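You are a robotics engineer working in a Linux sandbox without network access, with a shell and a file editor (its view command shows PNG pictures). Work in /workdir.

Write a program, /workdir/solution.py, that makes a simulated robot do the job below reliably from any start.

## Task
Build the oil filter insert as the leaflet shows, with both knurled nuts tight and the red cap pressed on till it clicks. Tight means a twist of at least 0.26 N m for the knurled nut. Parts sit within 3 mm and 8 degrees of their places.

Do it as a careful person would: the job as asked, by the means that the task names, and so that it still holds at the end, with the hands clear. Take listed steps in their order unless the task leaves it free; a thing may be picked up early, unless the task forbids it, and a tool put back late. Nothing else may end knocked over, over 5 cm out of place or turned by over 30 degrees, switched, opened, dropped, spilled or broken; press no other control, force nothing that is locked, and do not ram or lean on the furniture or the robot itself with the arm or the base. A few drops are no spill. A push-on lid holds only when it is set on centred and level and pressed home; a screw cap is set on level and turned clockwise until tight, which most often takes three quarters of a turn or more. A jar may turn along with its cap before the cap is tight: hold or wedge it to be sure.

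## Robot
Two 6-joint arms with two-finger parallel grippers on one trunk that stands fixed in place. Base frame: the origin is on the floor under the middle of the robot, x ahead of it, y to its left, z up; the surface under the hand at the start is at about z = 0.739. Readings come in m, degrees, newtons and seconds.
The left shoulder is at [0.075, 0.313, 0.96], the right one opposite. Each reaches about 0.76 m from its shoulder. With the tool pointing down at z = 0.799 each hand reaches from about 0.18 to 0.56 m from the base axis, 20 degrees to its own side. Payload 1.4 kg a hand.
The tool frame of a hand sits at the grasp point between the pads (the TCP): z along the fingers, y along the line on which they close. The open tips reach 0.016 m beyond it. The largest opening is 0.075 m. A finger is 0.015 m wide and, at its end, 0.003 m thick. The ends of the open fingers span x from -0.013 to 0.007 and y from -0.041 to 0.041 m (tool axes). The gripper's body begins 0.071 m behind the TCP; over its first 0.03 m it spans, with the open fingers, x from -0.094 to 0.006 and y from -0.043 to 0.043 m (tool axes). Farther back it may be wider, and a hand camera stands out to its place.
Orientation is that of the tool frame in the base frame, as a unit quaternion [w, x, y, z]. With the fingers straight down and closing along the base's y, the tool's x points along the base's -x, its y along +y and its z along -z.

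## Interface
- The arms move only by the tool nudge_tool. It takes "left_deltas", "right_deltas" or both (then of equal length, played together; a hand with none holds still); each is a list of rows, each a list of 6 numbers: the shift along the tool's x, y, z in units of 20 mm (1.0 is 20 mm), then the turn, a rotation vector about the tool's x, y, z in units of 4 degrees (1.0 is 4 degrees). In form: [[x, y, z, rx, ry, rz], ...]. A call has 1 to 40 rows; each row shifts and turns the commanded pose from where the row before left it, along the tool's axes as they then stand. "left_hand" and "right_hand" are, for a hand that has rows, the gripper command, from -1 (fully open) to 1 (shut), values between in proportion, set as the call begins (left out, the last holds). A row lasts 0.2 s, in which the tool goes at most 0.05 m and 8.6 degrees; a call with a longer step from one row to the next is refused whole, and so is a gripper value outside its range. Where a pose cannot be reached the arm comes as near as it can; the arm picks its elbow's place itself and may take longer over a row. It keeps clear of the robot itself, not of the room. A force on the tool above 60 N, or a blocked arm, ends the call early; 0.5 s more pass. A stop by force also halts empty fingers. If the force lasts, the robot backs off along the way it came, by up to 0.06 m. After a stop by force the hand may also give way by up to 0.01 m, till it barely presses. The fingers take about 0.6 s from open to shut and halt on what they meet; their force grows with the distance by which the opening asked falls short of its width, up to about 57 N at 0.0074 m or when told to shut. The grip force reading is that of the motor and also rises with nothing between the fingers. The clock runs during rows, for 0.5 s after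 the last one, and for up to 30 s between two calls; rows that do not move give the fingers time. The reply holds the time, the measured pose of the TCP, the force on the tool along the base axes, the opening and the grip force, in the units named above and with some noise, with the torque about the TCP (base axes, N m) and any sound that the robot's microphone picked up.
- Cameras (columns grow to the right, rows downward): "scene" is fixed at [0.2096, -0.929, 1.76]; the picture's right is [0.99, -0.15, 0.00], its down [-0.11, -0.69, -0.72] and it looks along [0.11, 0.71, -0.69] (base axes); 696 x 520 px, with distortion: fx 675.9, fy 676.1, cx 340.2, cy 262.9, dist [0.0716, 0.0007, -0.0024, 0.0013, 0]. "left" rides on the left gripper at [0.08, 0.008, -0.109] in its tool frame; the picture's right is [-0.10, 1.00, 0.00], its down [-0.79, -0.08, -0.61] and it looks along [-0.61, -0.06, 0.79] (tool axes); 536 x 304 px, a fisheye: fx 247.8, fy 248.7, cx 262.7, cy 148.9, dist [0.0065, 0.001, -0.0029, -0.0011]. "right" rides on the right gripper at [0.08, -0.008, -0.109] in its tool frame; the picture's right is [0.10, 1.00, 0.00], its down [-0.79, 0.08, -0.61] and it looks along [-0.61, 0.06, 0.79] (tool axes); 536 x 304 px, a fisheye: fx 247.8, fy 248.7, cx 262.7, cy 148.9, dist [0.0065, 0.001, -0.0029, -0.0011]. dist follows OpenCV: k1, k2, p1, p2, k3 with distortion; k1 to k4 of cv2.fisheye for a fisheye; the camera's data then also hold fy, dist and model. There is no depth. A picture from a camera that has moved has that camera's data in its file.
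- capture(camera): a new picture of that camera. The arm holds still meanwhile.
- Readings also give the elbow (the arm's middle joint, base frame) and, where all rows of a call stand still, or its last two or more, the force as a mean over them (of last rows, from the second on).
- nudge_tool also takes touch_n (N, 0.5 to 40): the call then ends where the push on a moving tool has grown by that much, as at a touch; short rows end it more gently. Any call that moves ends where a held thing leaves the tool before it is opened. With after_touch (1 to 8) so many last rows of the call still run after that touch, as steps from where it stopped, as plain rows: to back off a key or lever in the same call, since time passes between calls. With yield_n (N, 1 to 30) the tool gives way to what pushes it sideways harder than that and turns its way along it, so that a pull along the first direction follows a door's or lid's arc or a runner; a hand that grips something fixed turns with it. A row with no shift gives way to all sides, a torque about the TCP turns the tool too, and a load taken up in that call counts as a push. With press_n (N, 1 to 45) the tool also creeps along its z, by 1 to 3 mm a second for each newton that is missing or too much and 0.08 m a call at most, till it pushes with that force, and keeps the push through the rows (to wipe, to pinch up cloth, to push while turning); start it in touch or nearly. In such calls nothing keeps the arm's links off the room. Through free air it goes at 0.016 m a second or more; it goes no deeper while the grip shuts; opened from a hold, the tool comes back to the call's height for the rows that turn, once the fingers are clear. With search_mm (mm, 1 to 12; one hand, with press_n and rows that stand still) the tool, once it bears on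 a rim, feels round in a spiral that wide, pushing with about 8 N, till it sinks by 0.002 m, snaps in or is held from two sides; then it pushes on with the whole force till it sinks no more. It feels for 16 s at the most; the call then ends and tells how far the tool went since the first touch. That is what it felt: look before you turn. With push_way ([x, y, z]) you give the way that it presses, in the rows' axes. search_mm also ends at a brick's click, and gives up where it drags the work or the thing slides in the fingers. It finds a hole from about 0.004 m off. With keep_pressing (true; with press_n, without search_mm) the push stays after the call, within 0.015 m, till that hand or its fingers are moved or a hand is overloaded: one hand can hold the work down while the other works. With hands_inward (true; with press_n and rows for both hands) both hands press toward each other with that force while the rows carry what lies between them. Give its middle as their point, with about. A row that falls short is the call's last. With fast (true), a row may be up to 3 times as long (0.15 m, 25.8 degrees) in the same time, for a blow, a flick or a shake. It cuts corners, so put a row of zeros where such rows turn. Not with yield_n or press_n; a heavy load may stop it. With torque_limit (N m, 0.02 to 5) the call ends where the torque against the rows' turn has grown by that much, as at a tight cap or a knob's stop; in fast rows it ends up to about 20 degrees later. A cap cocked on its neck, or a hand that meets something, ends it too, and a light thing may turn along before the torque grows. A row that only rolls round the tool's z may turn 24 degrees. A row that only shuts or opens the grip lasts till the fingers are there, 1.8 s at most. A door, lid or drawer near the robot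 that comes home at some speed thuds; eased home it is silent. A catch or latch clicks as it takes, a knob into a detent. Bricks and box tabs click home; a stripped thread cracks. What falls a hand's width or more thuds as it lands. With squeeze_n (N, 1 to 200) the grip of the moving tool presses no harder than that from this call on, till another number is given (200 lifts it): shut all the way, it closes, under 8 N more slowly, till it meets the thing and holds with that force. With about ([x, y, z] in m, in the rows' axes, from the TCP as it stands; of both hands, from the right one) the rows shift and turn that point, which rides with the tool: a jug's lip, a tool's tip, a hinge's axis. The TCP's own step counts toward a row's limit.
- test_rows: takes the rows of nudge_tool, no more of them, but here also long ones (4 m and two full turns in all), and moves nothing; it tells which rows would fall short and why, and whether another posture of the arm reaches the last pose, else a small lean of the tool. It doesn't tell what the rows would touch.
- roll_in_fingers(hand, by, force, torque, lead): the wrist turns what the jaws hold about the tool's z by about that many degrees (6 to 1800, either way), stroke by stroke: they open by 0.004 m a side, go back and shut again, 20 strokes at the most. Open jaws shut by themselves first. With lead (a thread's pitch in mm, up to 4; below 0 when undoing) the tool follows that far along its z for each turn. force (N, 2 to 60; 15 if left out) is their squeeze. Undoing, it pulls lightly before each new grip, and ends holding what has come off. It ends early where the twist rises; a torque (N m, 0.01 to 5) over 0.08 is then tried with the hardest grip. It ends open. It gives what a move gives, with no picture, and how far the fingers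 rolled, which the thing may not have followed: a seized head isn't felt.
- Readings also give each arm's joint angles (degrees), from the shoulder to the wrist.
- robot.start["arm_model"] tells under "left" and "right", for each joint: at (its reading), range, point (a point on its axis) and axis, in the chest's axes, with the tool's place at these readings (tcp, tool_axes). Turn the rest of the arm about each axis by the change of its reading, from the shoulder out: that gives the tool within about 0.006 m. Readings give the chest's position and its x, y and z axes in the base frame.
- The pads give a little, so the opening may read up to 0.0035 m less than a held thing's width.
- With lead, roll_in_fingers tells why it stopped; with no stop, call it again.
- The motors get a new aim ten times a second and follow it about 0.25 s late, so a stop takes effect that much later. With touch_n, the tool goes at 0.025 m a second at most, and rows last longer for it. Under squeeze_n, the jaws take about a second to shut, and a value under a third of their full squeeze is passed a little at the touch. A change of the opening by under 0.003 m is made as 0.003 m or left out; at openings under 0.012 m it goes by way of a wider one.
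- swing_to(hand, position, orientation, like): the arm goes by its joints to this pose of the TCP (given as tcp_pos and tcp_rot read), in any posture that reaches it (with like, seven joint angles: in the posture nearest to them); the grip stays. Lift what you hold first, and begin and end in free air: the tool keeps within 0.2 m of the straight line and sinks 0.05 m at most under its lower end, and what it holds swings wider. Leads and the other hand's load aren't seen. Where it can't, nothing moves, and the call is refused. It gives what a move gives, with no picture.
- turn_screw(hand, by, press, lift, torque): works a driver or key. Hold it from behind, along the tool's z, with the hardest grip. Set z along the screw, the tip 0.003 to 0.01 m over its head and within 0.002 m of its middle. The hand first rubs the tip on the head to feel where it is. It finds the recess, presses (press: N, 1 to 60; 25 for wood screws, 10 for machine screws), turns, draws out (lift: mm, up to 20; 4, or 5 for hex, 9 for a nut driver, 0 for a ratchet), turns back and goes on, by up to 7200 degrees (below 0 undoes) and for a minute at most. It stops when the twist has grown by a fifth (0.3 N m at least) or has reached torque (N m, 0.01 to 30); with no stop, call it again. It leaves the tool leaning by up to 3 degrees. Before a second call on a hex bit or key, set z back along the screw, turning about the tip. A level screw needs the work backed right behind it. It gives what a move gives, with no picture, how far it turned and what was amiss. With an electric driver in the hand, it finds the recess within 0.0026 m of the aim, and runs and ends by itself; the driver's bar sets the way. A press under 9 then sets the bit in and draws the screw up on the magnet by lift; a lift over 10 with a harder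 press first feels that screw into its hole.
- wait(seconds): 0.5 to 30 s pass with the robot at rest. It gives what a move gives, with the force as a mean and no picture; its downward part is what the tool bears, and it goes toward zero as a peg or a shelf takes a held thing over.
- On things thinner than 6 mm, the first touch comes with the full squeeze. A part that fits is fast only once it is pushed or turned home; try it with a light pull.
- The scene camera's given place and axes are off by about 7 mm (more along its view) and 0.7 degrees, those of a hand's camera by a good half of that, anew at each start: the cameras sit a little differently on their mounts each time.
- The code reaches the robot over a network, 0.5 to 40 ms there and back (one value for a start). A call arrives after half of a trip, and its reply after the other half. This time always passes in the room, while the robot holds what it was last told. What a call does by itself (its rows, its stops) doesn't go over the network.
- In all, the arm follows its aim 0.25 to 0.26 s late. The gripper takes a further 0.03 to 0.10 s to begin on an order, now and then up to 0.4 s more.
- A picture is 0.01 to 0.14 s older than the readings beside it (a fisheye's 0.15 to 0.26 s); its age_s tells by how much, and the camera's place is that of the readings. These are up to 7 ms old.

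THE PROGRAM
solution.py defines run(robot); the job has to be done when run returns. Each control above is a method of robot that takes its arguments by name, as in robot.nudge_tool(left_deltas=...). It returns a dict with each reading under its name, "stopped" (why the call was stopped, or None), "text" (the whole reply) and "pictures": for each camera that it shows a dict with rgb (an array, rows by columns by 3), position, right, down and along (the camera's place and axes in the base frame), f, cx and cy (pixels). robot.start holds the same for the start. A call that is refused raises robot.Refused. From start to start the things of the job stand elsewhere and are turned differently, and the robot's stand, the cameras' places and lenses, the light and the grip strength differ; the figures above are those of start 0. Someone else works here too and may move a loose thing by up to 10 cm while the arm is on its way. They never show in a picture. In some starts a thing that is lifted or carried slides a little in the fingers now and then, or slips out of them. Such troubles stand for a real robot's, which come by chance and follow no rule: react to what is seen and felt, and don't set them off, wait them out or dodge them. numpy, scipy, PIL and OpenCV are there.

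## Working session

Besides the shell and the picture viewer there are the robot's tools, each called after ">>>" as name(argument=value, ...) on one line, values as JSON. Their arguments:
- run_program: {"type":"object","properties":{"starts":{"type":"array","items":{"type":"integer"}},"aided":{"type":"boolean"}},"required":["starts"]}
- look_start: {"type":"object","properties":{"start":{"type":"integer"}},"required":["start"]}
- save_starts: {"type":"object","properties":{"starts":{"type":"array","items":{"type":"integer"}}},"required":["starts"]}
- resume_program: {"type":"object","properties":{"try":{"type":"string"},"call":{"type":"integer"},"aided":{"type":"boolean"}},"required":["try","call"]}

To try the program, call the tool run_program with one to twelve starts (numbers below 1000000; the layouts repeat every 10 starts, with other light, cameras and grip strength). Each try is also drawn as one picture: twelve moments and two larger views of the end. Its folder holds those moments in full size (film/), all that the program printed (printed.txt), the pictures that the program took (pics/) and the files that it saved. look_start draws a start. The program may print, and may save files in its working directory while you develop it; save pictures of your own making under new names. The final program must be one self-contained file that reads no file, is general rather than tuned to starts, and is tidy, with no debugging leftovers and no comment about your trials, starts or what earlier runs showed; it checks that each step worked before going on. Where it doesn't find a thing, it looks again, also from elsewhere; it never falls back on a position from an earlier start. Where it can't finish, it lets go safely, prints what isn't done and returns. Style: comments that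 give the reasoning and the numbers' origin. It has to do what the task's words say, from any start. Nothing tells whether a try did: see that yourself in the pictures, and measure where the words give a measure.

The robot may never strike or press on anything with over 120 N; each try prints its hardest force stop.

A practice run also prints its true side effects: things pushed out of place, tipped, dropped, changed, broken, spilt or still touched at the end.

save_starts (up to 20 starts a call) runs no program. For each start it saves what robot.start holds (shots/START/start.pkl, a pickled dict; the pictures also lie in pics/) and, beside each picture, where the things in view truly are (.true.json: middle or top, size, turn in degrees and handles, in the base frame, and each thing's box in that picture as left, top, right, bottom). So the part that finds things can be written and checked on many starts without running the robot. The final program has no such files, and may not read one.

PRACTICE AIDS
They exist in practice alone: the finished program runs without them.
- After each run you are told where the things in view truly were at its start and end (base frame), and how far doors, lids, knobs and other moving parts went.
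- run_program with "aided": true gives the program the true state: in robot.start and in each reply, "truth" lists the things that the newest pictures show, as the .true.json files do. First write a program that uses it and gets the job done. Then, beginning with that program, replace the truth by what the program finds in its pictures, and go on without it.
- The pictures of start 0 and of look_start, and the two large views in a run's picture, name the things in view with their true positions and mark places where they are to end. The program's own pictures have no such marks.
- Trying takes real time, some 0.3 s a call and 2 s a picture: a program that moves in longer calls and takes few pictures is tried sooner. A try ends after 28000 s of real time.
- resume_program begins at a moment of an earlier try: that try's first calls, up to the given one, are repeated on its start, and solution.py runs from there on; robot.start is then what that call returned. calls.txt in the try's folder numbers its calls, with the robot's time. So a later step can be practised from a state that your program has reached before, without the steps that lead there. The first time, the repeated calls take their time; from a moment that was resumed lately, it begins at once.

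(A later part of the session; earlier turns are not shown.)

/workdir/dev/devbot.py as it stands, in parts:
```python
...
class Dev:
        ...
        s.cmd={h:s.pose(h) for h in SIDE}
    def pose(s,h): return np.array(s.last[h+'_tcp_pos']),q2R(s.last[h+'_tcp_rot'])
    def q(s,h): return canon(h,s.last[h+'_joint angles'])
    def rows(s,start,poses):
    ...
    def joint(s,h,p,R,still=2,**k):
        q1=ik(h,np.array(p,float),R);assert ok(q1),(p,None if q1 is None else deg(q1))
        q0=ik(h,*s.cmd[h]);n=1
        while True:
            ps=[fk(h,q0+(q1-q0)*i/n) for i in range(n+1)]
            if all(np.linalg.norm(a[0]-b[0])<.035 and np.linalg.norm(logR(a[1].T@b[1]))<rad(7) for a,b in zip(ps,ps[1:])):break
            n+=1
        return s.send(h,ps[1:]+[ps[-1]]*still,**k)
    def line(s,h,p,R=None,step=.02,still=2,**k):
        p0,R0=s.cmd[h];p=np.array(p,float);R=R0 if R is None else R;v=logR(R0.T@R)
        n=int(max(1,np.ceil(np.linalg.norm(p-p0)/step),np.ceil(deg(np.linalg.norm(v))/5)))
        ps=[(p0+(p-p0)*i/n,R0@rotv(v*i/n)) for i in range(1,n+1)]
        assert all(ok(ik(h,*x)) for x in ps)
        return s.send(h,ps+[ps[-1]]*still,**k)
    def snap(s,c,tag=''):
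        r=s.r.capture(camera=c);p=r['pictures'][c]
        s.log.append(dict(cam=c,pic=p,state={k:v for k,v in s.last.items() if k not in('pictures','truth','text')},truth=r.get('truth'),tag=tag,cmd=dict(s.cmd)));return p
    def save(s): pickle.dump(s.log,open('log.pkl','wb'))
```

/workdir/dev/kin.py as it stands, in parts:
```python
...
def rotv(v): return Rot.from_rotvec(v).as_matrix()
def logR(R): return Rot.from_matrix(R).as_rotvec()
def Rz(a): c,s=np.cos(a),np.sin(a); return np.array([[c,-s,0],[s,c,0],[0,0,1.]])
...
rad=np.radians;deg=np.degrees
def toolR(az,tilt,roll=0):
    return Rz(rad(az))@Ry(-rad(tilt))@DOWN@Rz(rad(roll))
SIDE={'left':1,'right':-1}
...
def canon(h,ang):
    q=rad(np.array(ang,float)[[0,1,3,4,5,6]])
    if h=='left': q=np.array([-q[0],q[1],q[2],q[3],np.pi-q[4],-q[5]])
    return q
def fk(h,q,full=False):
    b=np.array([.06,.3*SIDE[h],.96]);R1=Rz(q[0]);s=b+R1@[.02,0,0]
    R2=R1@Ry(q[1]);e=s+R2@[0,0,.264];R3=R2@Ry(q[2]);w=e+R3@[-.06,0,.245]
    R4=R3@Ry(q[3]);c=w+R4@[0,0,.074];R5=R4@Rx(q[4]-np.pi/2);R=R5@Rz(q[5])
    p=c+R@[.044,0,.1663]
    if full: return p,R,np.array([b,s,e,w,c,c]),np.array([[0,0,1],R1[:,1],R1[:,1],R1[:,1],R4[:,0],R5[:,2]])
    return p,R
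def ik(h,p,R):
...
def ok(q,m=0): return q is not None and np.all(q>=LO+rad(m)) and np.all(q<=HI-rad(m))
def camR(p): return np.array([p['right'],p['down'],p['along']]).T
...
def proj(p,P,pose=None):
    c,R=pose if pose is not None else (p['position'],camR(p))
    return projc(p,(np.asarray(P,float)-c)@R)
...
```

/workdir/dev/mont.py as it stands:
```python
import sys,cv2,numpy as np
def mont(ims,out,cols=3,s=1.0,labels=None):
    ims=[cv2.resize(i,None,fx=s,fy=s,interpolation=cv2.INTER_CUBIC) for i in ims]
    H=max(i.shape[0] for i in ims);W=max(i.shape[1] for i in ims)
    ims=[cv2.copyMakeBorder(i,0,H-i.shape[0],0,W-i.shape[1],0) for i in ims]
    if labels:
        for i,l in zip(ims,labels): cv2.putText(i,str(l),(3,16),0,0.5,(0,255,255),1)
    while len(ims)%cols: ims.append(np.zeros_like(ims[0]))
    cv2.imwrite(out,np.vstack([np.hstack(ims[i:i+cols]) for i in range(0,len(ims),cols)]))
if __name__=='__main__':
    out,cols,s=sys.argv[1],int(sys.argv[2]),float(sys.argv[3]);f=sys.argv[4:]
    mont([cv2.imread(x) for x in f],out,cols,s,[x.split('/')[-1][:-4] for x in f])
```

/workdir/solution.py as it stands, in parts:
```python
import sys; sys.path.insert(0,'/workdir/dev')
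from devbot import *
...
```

View /workdir/tmp/a.png

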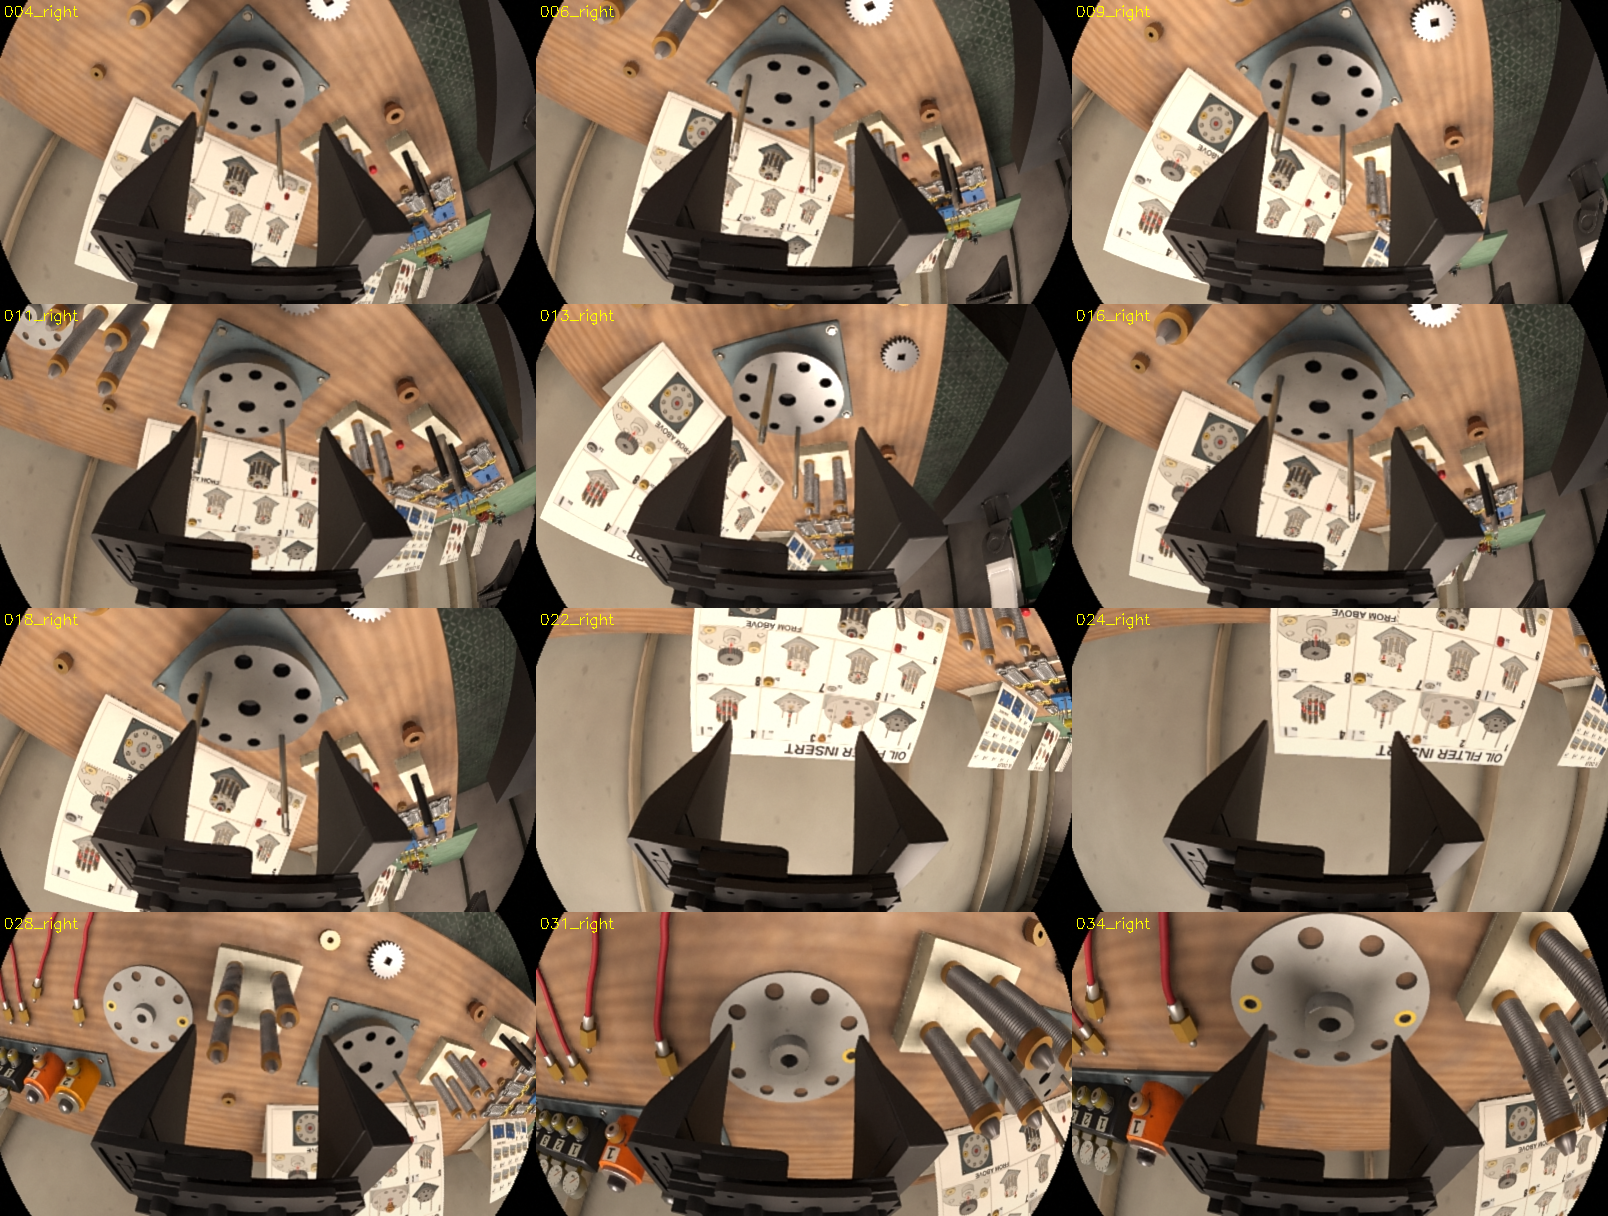

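View /workdir/tmp/b.png

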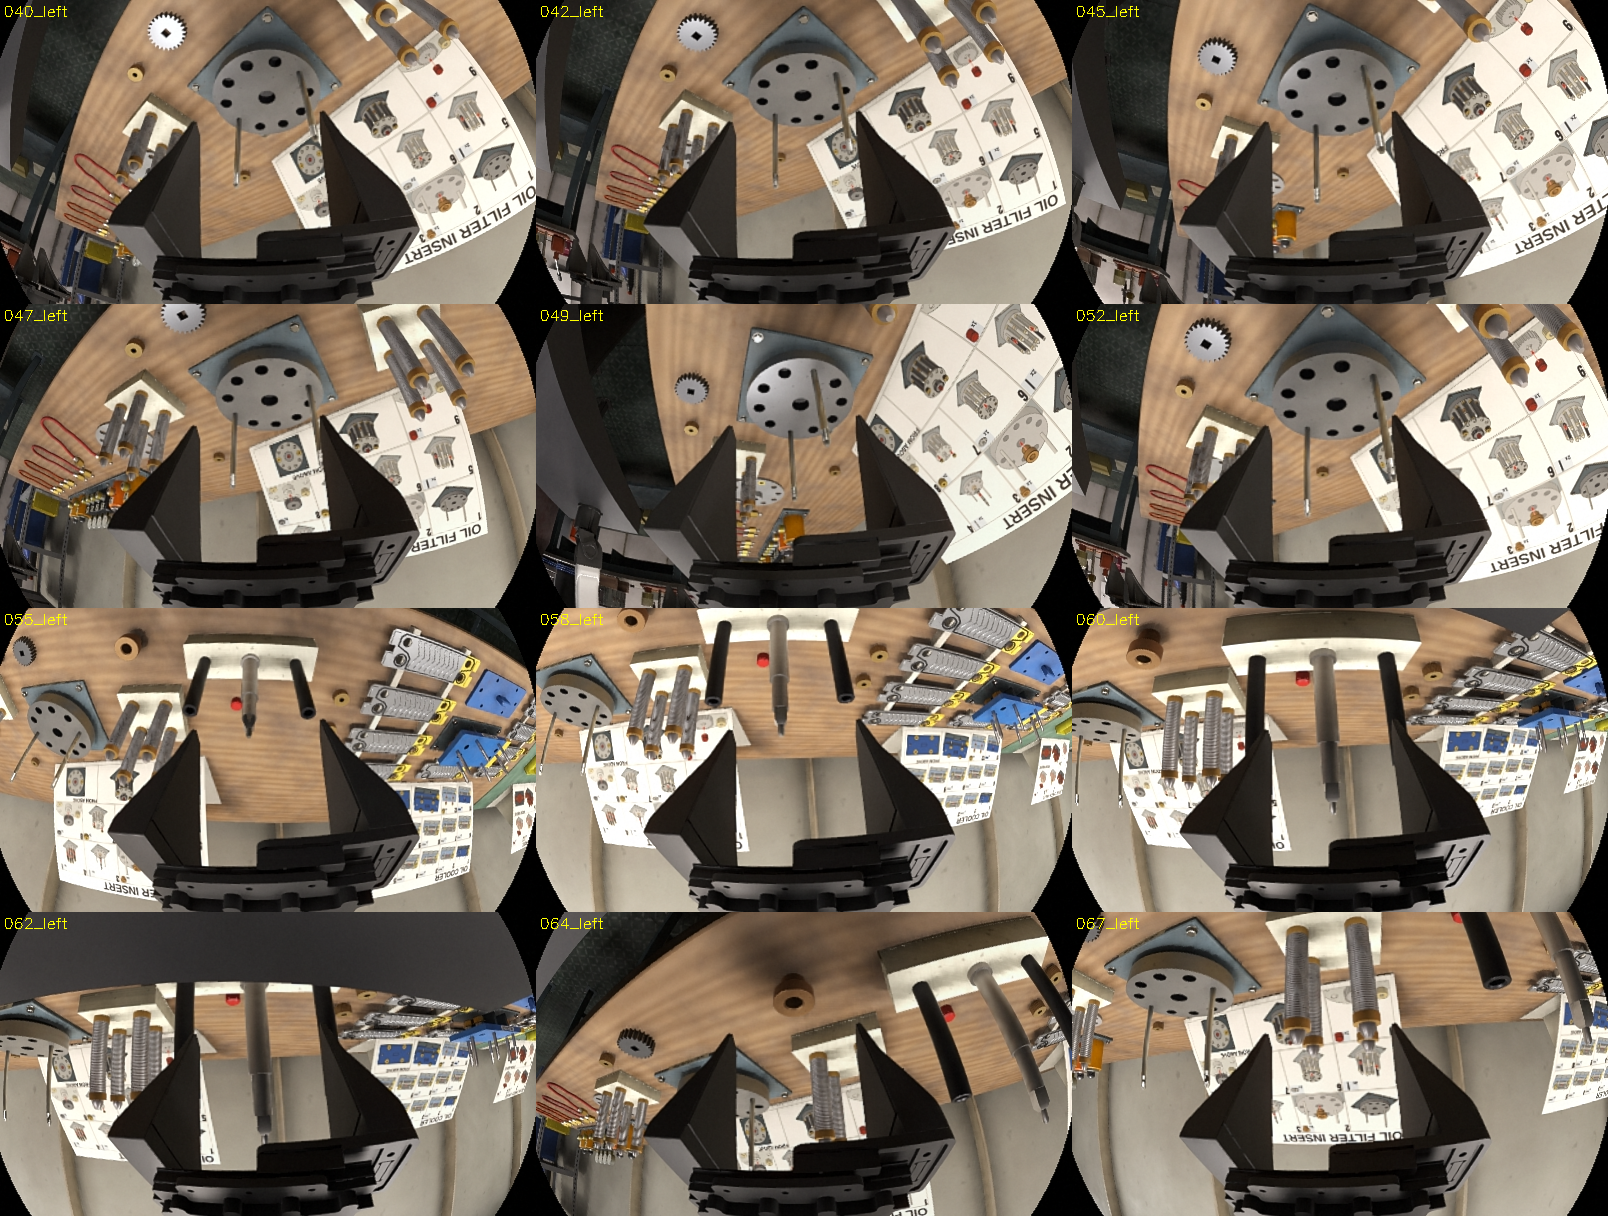

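```bash
cd /workdir; python3 - <<'E'
import cv2,sys
sys.path.insert(0,'dev');from mont import mont
P='runs/004_start0/pics/'
def c(n,x0,y0,x1,y1): return cv2.imread(P+n+'.png')[y0:y1,x0:x1][::-1,::-1].copy()
mont([c('060_left',120,0,360,220),c('067_left',130,0,370,220),c('018_right',140,0,380,230),c('034_right',140,0,380,200),c('064_left',200,20,440,220),c('034_right',340,30,536,260)],'tmp/a.png',3,2.6)
E
```

```text
(no output)
```

View /workdir/tmp/a.png

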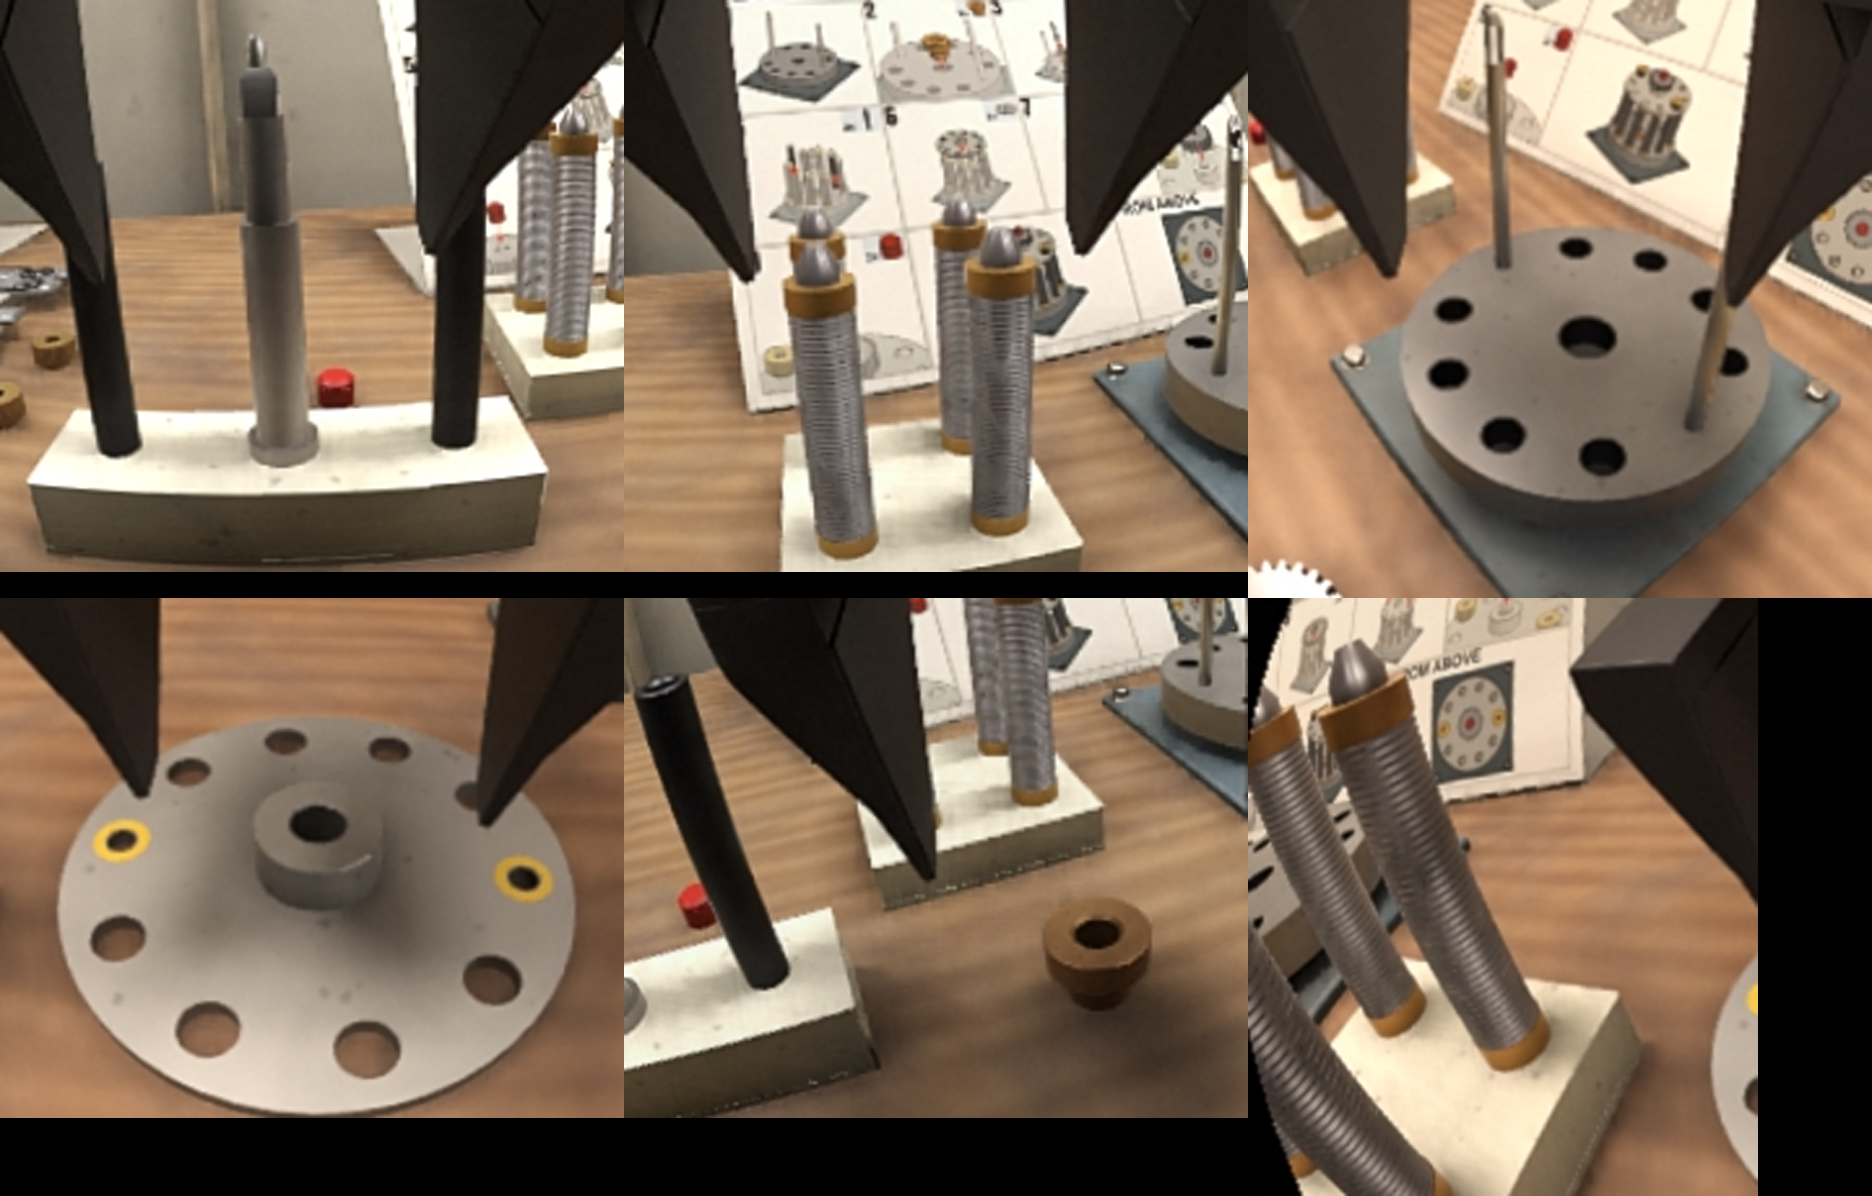

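```bash
cd /workdir; cat > dev/fit1.py <<'E'
import sys; sys.path.insert(0,'/workdir/dev')
from kin import *
import pickle
from scipy.optimize import least_squares
from mont import mont
np.set_printoptions(precision=3,suppress=True,linewidth=200)
def samp(img,uv):
    sh=uv.shape[:-1];u=uv.reshape(-1,2).astype(np.float32);n=len(u);m=-(-n//1000)*1000
    u=np.vstack([u,np.zeros((m-n,2),np.float32)]).reshape(-1,1000,2)
    o=cv2.remap(img,u[...,0],u[...,1],cv2.INTER_LINEAR,borderMode=cv2.BORDER_REPLICATE)
    return o.reshape((m,)+img.shape[2:])[:n].reshape(sh+img.shape[2:])
ANG=rad([36,72,108,144,216,252,288,324])
def holes(rr): return np.vstack([np.c_[rr*np.cos(ANG),rr*np.sin(ANG),0*ANG],[0,0,0]])
def circ(c,r,n): a=np.arange(n)*2*np.pi/n; return np.array(c)+r*np.c_[np.cos(a),np.sin(a),0*a]
def coarse(pic,c,R,rr=.06):
    g=cv2.GaussianBlur(np.log(pic['rgb'].astype(np.float32).mean(2)+10),(0,0),1.5)
    H=holes(rr);ring=np.array([circ(h,r,6) for h,r in zip(H,[.013]*8+[.018])])
    best=(-9,)
    du=np.stack(np.meshgrid(np.arange(-40,41,2),np.arange(-40,41,2)),-1).reshape(-1,1,2)
    for yaw in rad(np.arange(-10,11,4)):
      for s in [.9,.95,1,1.05,1.1]:
        for dz in [-.02,0,.02]:
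            cc=Rz(yaw)@(c*s+[0,0,dz]);RR=Rz(yaw)@R
            u0=proj(pic,[0,0,0],(c,R))-proj(pic,[0,0,0],(cc,RR))
            a=proj(pic,H,(cc,RR))+u0;b=proj(pic,ring,(cc,RR))+u0
            sc=np.minimum(samp(g,b[None]+du[:,None]).min(2)-samp(g,a[None]+du),.8).mean(1)
            i=sc.argmax()
            if sc[i]>best[0]: best=(sc[i],a+du[i],cc,RR)
    sc,a,cc,RR=best
    f=lambda x:np.r_[(proj(pic,H,(cc+x[:3],rotv(x[3:])@RR))-a).ravel(),x[:3]*30]
    x=least_squares(f,np.zeros(6)).x
    return sc,cc+x[:3],rotv(x[3:])@RR
def edges(pic,g,pose,P,N,w):
    u=proj(pic,P,pose);n=proj(pic,P+N*1e-4,pose)-u
    T=np.cross([0,0,1],N);t=proj(pic,P+T*1e-4,pose)-u;t/=np.linalg.norm(t,axis=1)[:,None]
    nn=np.c_[-t[:,1],t[:,0]];nn*=np.sign((nn*n).sum(1))[:,None]
    s=np.arange(-w-1,w+1.01,.25);pr=samp(g,u[:,None]+nn[:,None]*s[None,:,None])
    from scipy.ndimage import gaussian_filter1d as gf
    d=gf(pr,3,axis=1,order=1)[:,3:-3]*4;s=s[3:-3]
    return u,nn,s,d
def model(G):
    rr,rh,rc,rd=G
    P=[];N=[];K=[]
    for i,(h,r,n) in enumerate(zip(list(holes(rr))+[np.zeros(3)],[rh]*8+[rc,rd],[16]*8+[24,100])):
        c=circ(h,r,n);P.append(c);N.append((c-h)/r);K+= [i]*n
    return np.vstack(P),np.vstack(N),np.array(K)
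def measure(pic,pose,G,w):
    g=pic['rgb'].astype(np.float32).mean(2)
    P,N,K=model(G);u,nn,s,d=edges(pic,g,pose,P,N,w)
    d=np.where((K==9)[:,None],abs(d),d);i=np.clip(d.argmax(1),1,len(s)-2);k=np.arange(len(i))
    a,b,c=d[k,i-1],d[k,i],d[k,i+1];off=s[i]+.25*np.clip(.5*(a-c)/(a-2*b+c-1e-9),-1,1)
    good=(b>5)&(b>=a)&(b>=c)
    return u+nn*off[:,None],nn,good
if __name__=='__main__':
    L=[l for l in pickle.load(open(sys.argv[1],'rb')) if l['tag']=='base']
    B=np.array([.47,.055,.775]);RB=Rz(rad(90));G=np.array([.06,.008,.012,.075]);poses=[]
    for l in L:
        p=l['pic'];sc,c,R=coarse(p,RB.T@(p['position']-B),RB.T@camR(p));poses.append((c,R));print(sc)
    for w in [5,3,2,1.5,1.5]:
        M=[measure(l['pic'],ps,G,w) for l,ps in zip(L,poses)]
        def f(x):
            P=model(np.r_[G[0],G[1:]+x[:3]])[0]
            return np.concatenate([(((proj(l['pic'],P,(c+x[3+6*i:6+6*i],rotv(x[6+6*i:9+6*i])@R))-m[0])*m[1]).sum(1))[m[2]] for i,(l,(c,R),m) in enumerate(zip(L,poses,M))])
        r=least_squares(f,np.zeros(3+6*len(L)),loss='cauchy',f_scale=.3*w/1.5,x_scale=1e-3,max_nfev=15);x=r.x
        G[1:]+=x[:3];poses=[(c+x[3+6*i:6+6*i],rotv(x[6+6*i:9+6*i])@R) for i,(c,R) in enumerate(poses)]
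        print(G*1e3,np.median(abs(r.fun)))
    ims=[]
    for l,(c,R) in zip(L,poses):
        p=l['pic'];Rw=RB@R;cw=B+RB@c;Rn=camR(p);h=l['cam']
        tcp=np.array(l['state'][h+'_tcp_pos']);tt=cw+Rw@Rn.T@(tcp-p['position'])
        print(h,np.round(deg(canon(h,l['state'][h+'_joint angles']))),'dcam',(cw-p['position'])*1e3,'dtcp',(tt-tcp)*1e3,'drot',deg(logR(Rw@Rn.T)))
        im=cv2.resize(p['rgb'][:170,160:360,::-1],None,fx=2,fy=2,interpolation=cv2.INTER_CUBIC)
        for u in proj(p,model(G)[0],(c,R)): cv2.circle(im,tuple(np.int32(((u-[160,0])*2+.5)*16)),8,(0,255,0),-1,cv2.LINE_AA,4)
        ims.append(im)
    mont(ims,'/workdir/tmp/a.png',4)
    pickle.dump((G,poses),open('/workdir/tmp/poses.pkl','wb'))
E
python3 dev/fit1.py runs/004_start0/log.pkl
```

```text
0.8
0.8
0.8
0.8
0.8
0.8
0.78505707
0.8
0.8
0.8
0.7960758
0.8
0.8
[60.     7.426 11.849 77.962] 0.22011939729027577
[60.     7.931 11.98  78.008] 0.11312234753195839
[60.     7.937 11.988 77.992] 0.109184995681255
[60.     7.94  11.988 77.977] 0.10621413783947144
[60.     7.94  11.99  77.976] 0.1055665170941083
right [40. 37. 58. 75. 89. -5.] dcam [-18.436  18.084  -8.374] dtcp [-11.486  16.314  -4.713] drot [ 2.324 -0.592 -4.708]
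right [39. 19. 92. 50. 88. -6.] dcam [-20.458  20.318  -7.491] dtcp [-13.655  17.672  -3.317] drot [ 2.371 -0.55  -4.212]
right [ 36.  33.  72.  61.  84. -23.] dcam [-22.067  15.403  -8.569] dtcp [-13.829  14.721  -4.347] drot [ 2.278 -0.555 -4.515]
right [45. 20. 91. 51. 95. 14.] dcam [-15.348  22.316  -7.767] dtcp [-10.015  18.315  -4.189] drot [ 2.559 -0.52  -4.391]
right [ 31.  35.  64.  70.  80. -43.] dcam [-24.909  10.833  -8.739] dtcp [-15.832  12.172  -4.332] drot [ 2.294 -0.531 -4.571]
right [ 38.  30.  85.  46.  86. -11.] dcam [-18.916  15.638  -8.279] dtcp [-11.117  13.232  -3.906] drot [ 2.365 -0.561 -4.519]
right [ 39.  40.  69.  56.  87. -11.] dcam [-16.996  13.644  -8.795] dtcp [-9.557 11.983 -4.59 ] drot [ 2.464 -0.465 -4.56 ]
left [-30.  20.  84.  67.  91.   5.] dcam [ 2.628 14.228 -4.614] dtcp [2.711 7.831 0.111] drot [-0.98  -2.738 -3.683]
left [-29.   4. 109.  47.  92.   6.] dcam [ 4.379 17.14  -3.654] dtcp [ 2.943 10.072  2.005] drot [-1.057 -2.798 -3.78 ]
left [-25.  18.  94.  54.  96.  24.] dcam [ 5.469 10.936 -3.032] dtcp [3.647 6.055 0.869] drot [-0.655 -2.72  -3.703]
left [-36.   5. 108.  48.  85. -15.] dcam [-0.673 19.597 -4.902] dtcp [-0.263 11.212  1.641] drot [-1.462 -2.906 -3.625]
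left [-20.  19.  87.  63. 100.  45.] dcam [ 9.822  8.017 -0.878] dtcp [6.859 5.325 1.092] drot [-0.233 -2.484 -3.773]
left [-28.  16. 105.  40.  94.  12.] dcam [ 4.439 14.179 -3.17 ] dtcp [2.912 8.111 2.014] drot [-0.978 -2.705 -3.462]
```

View /workdir/tmp/a.png

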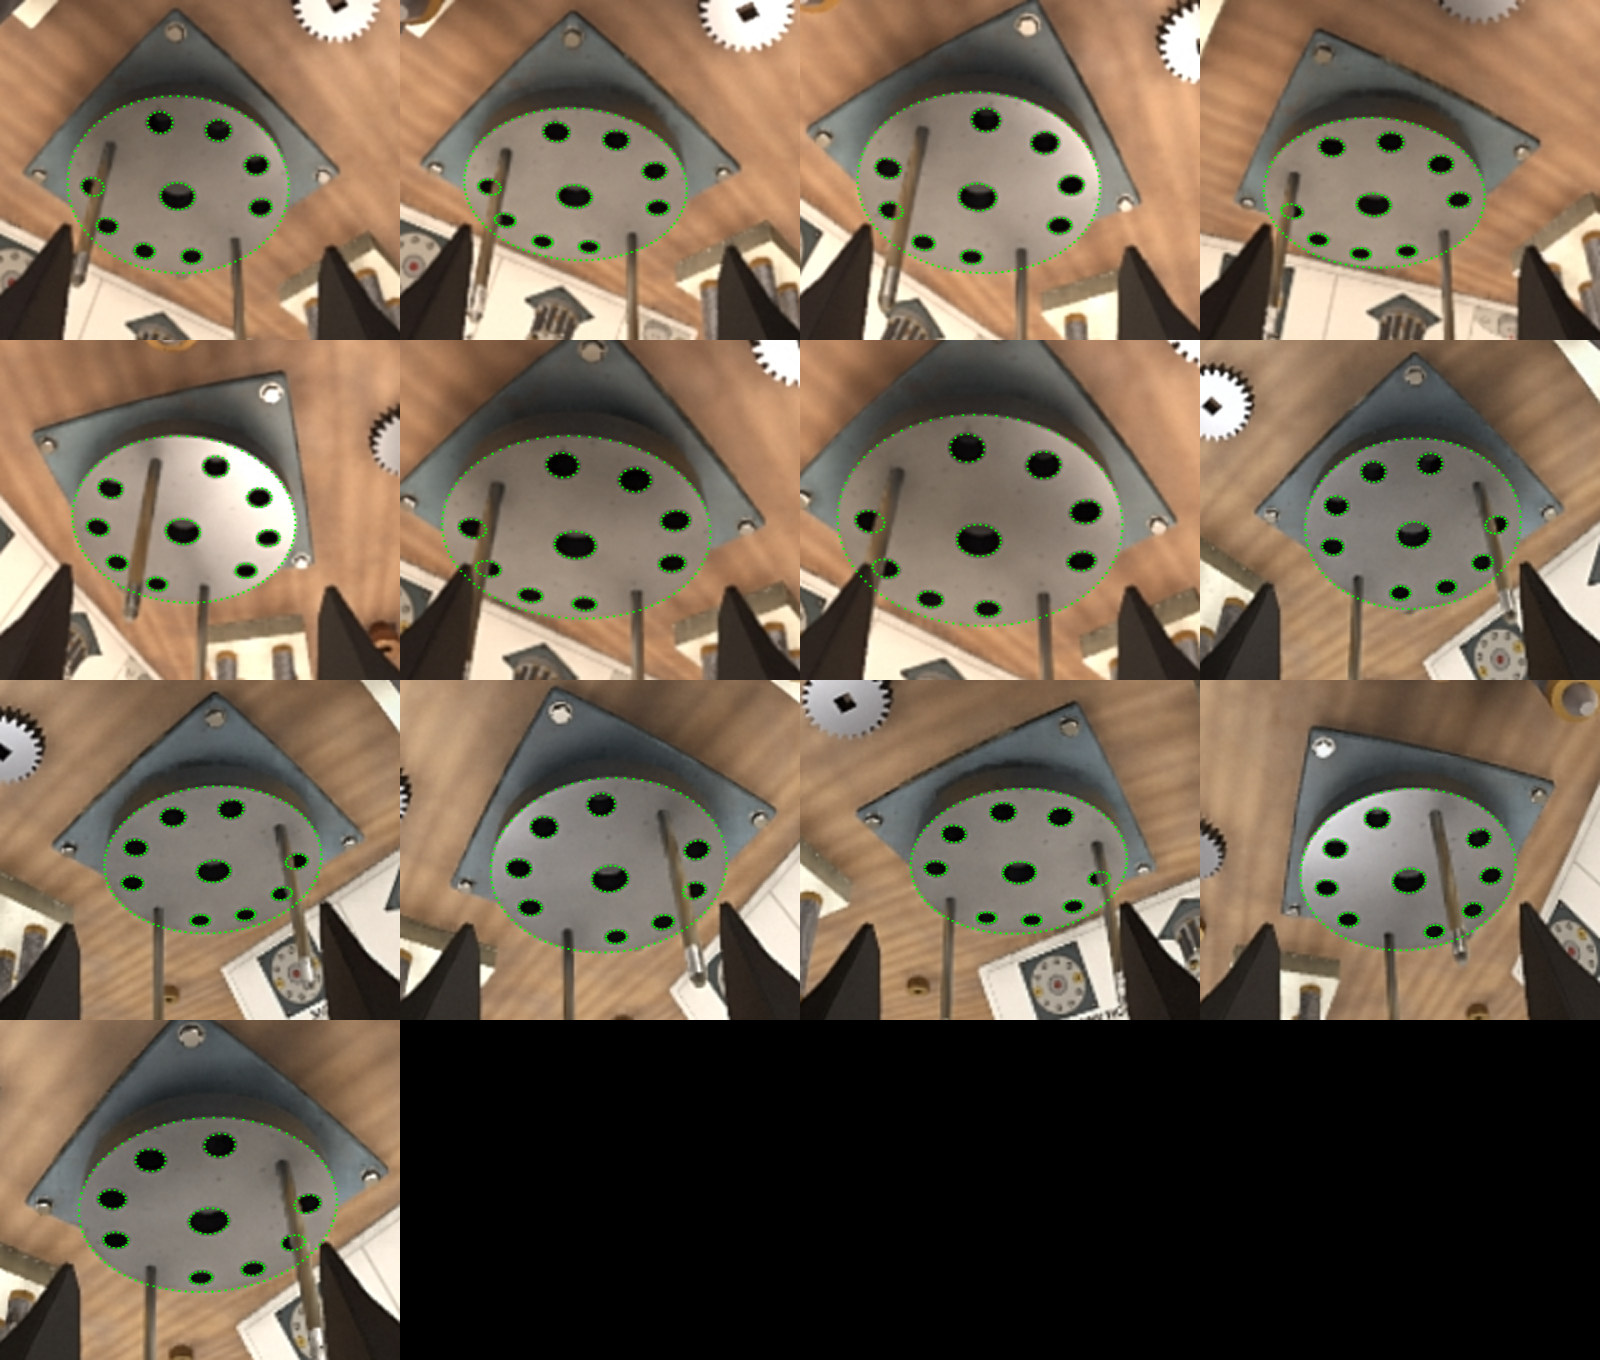

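```bash
cd /workdir
cat > solution.py <<'E'
import sys; sys.path.insert(0,'/workdir/dev')
from devbot import *
def run(robot):
    d=Dev(robot)
    T={t['name']:t for t in robot.start['truth']}
    zt=T['top plate']['foot_top_z'][0]
    key=round(T['top plate']['centre'][0],2)
    B=np.array({.48:[.485,.04],.52:[.585,.015],.59:[.465,.17],.65:[.55,-.03]}[key]+[zt+.035])
    rng=np.random.default_rng(1)
    for h in SIDE:
        d.line(h,d.cmd[h][0]*[1,1,0]+[0,0,1.0]) if d.cmd[h][0][2]<.99 else 0
        d.joint(h,[.25,SIDE[h]*.45,1.03],toolR(SIDE[h]*30,10))
    d.snap('scene')
    for h in SIDE:
        d.joint(h,[.33,SIDE[h]*.25,1.03],toolR(0,15))
        n=0
        while n<30:
            p=np.array([rng.uniform(.25,.58),SIDE[h]*rng.uniform(-.05,.4),rng.uniform(.95,1.05)])
            R=toolR(rng.uniform(-80,80),rng.uniform(-15,50),rng.uniform(-70,70))
            q=ik(h,p,R)
            if not ok(q,4) or q[2]<rad(25): continue
            c=p+R@[.08,0,-.109]
            if c[2]<.97 or (p+R@[-.094,0,-.071])[2]<.97: continue
            v=R.T@(B-c);a=deg(np.arctan2(-v[0],v[2]));b=deg(np.arcsin(v[1]/np.linalg.norm(v)));D=np.linalg.norm(v)
            if not(13<a<22 and abs(b)<42 and D<.42 and (c[2]-B[2])/D>.55): continue
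            q0=ik(h,*d.cmd[h])
            if min(min(pp[2],(pp+RR@[.08,0,-.109])[2]-.02) for pp,RR in [fk(h,q0+(q-q0)*t) for t in np.linspace(0,1,10)])<.94: continue
            d.joint(h,p,R);d.snap(h,'base');n+=1
        d.joint(h,[.33,SIDE[h]*.25,1.03],toolR(0,15))
        d.joint(h,[.25,SIDE[h]*.45,1.03],toolR(SIDE[h]*30,10))
    if key==.48:
        d.joint('right',[.33,-.12,1.12],toolR(80,62))
        for az,t,p in [(0,30,[.39,.04,1.03]),(-45,35,[.33,.03,1.04]),(0,75,[.40,.04,1.06])]:
            d.joint('left',p,toolR(az,t));d.snap('right','grip');d.snap('scene','grip')
        d.joint('left',[.39,.04,1.06],toolR(0,75,-90));d.snap('right','grip')
        d.joint('left',[.39,.04,1.06],toolR(0,75,-90),left_hand=1,still=5);d.snap('right','grip');d.snap('left','shut')
        d.joint('left',[.39,.04,1.06],toolR(0,75,90));d.snap('right','grip')
    d.log.append(dict(tag='B',B=B))
    d.save()
E
```

```text
(no output)
```

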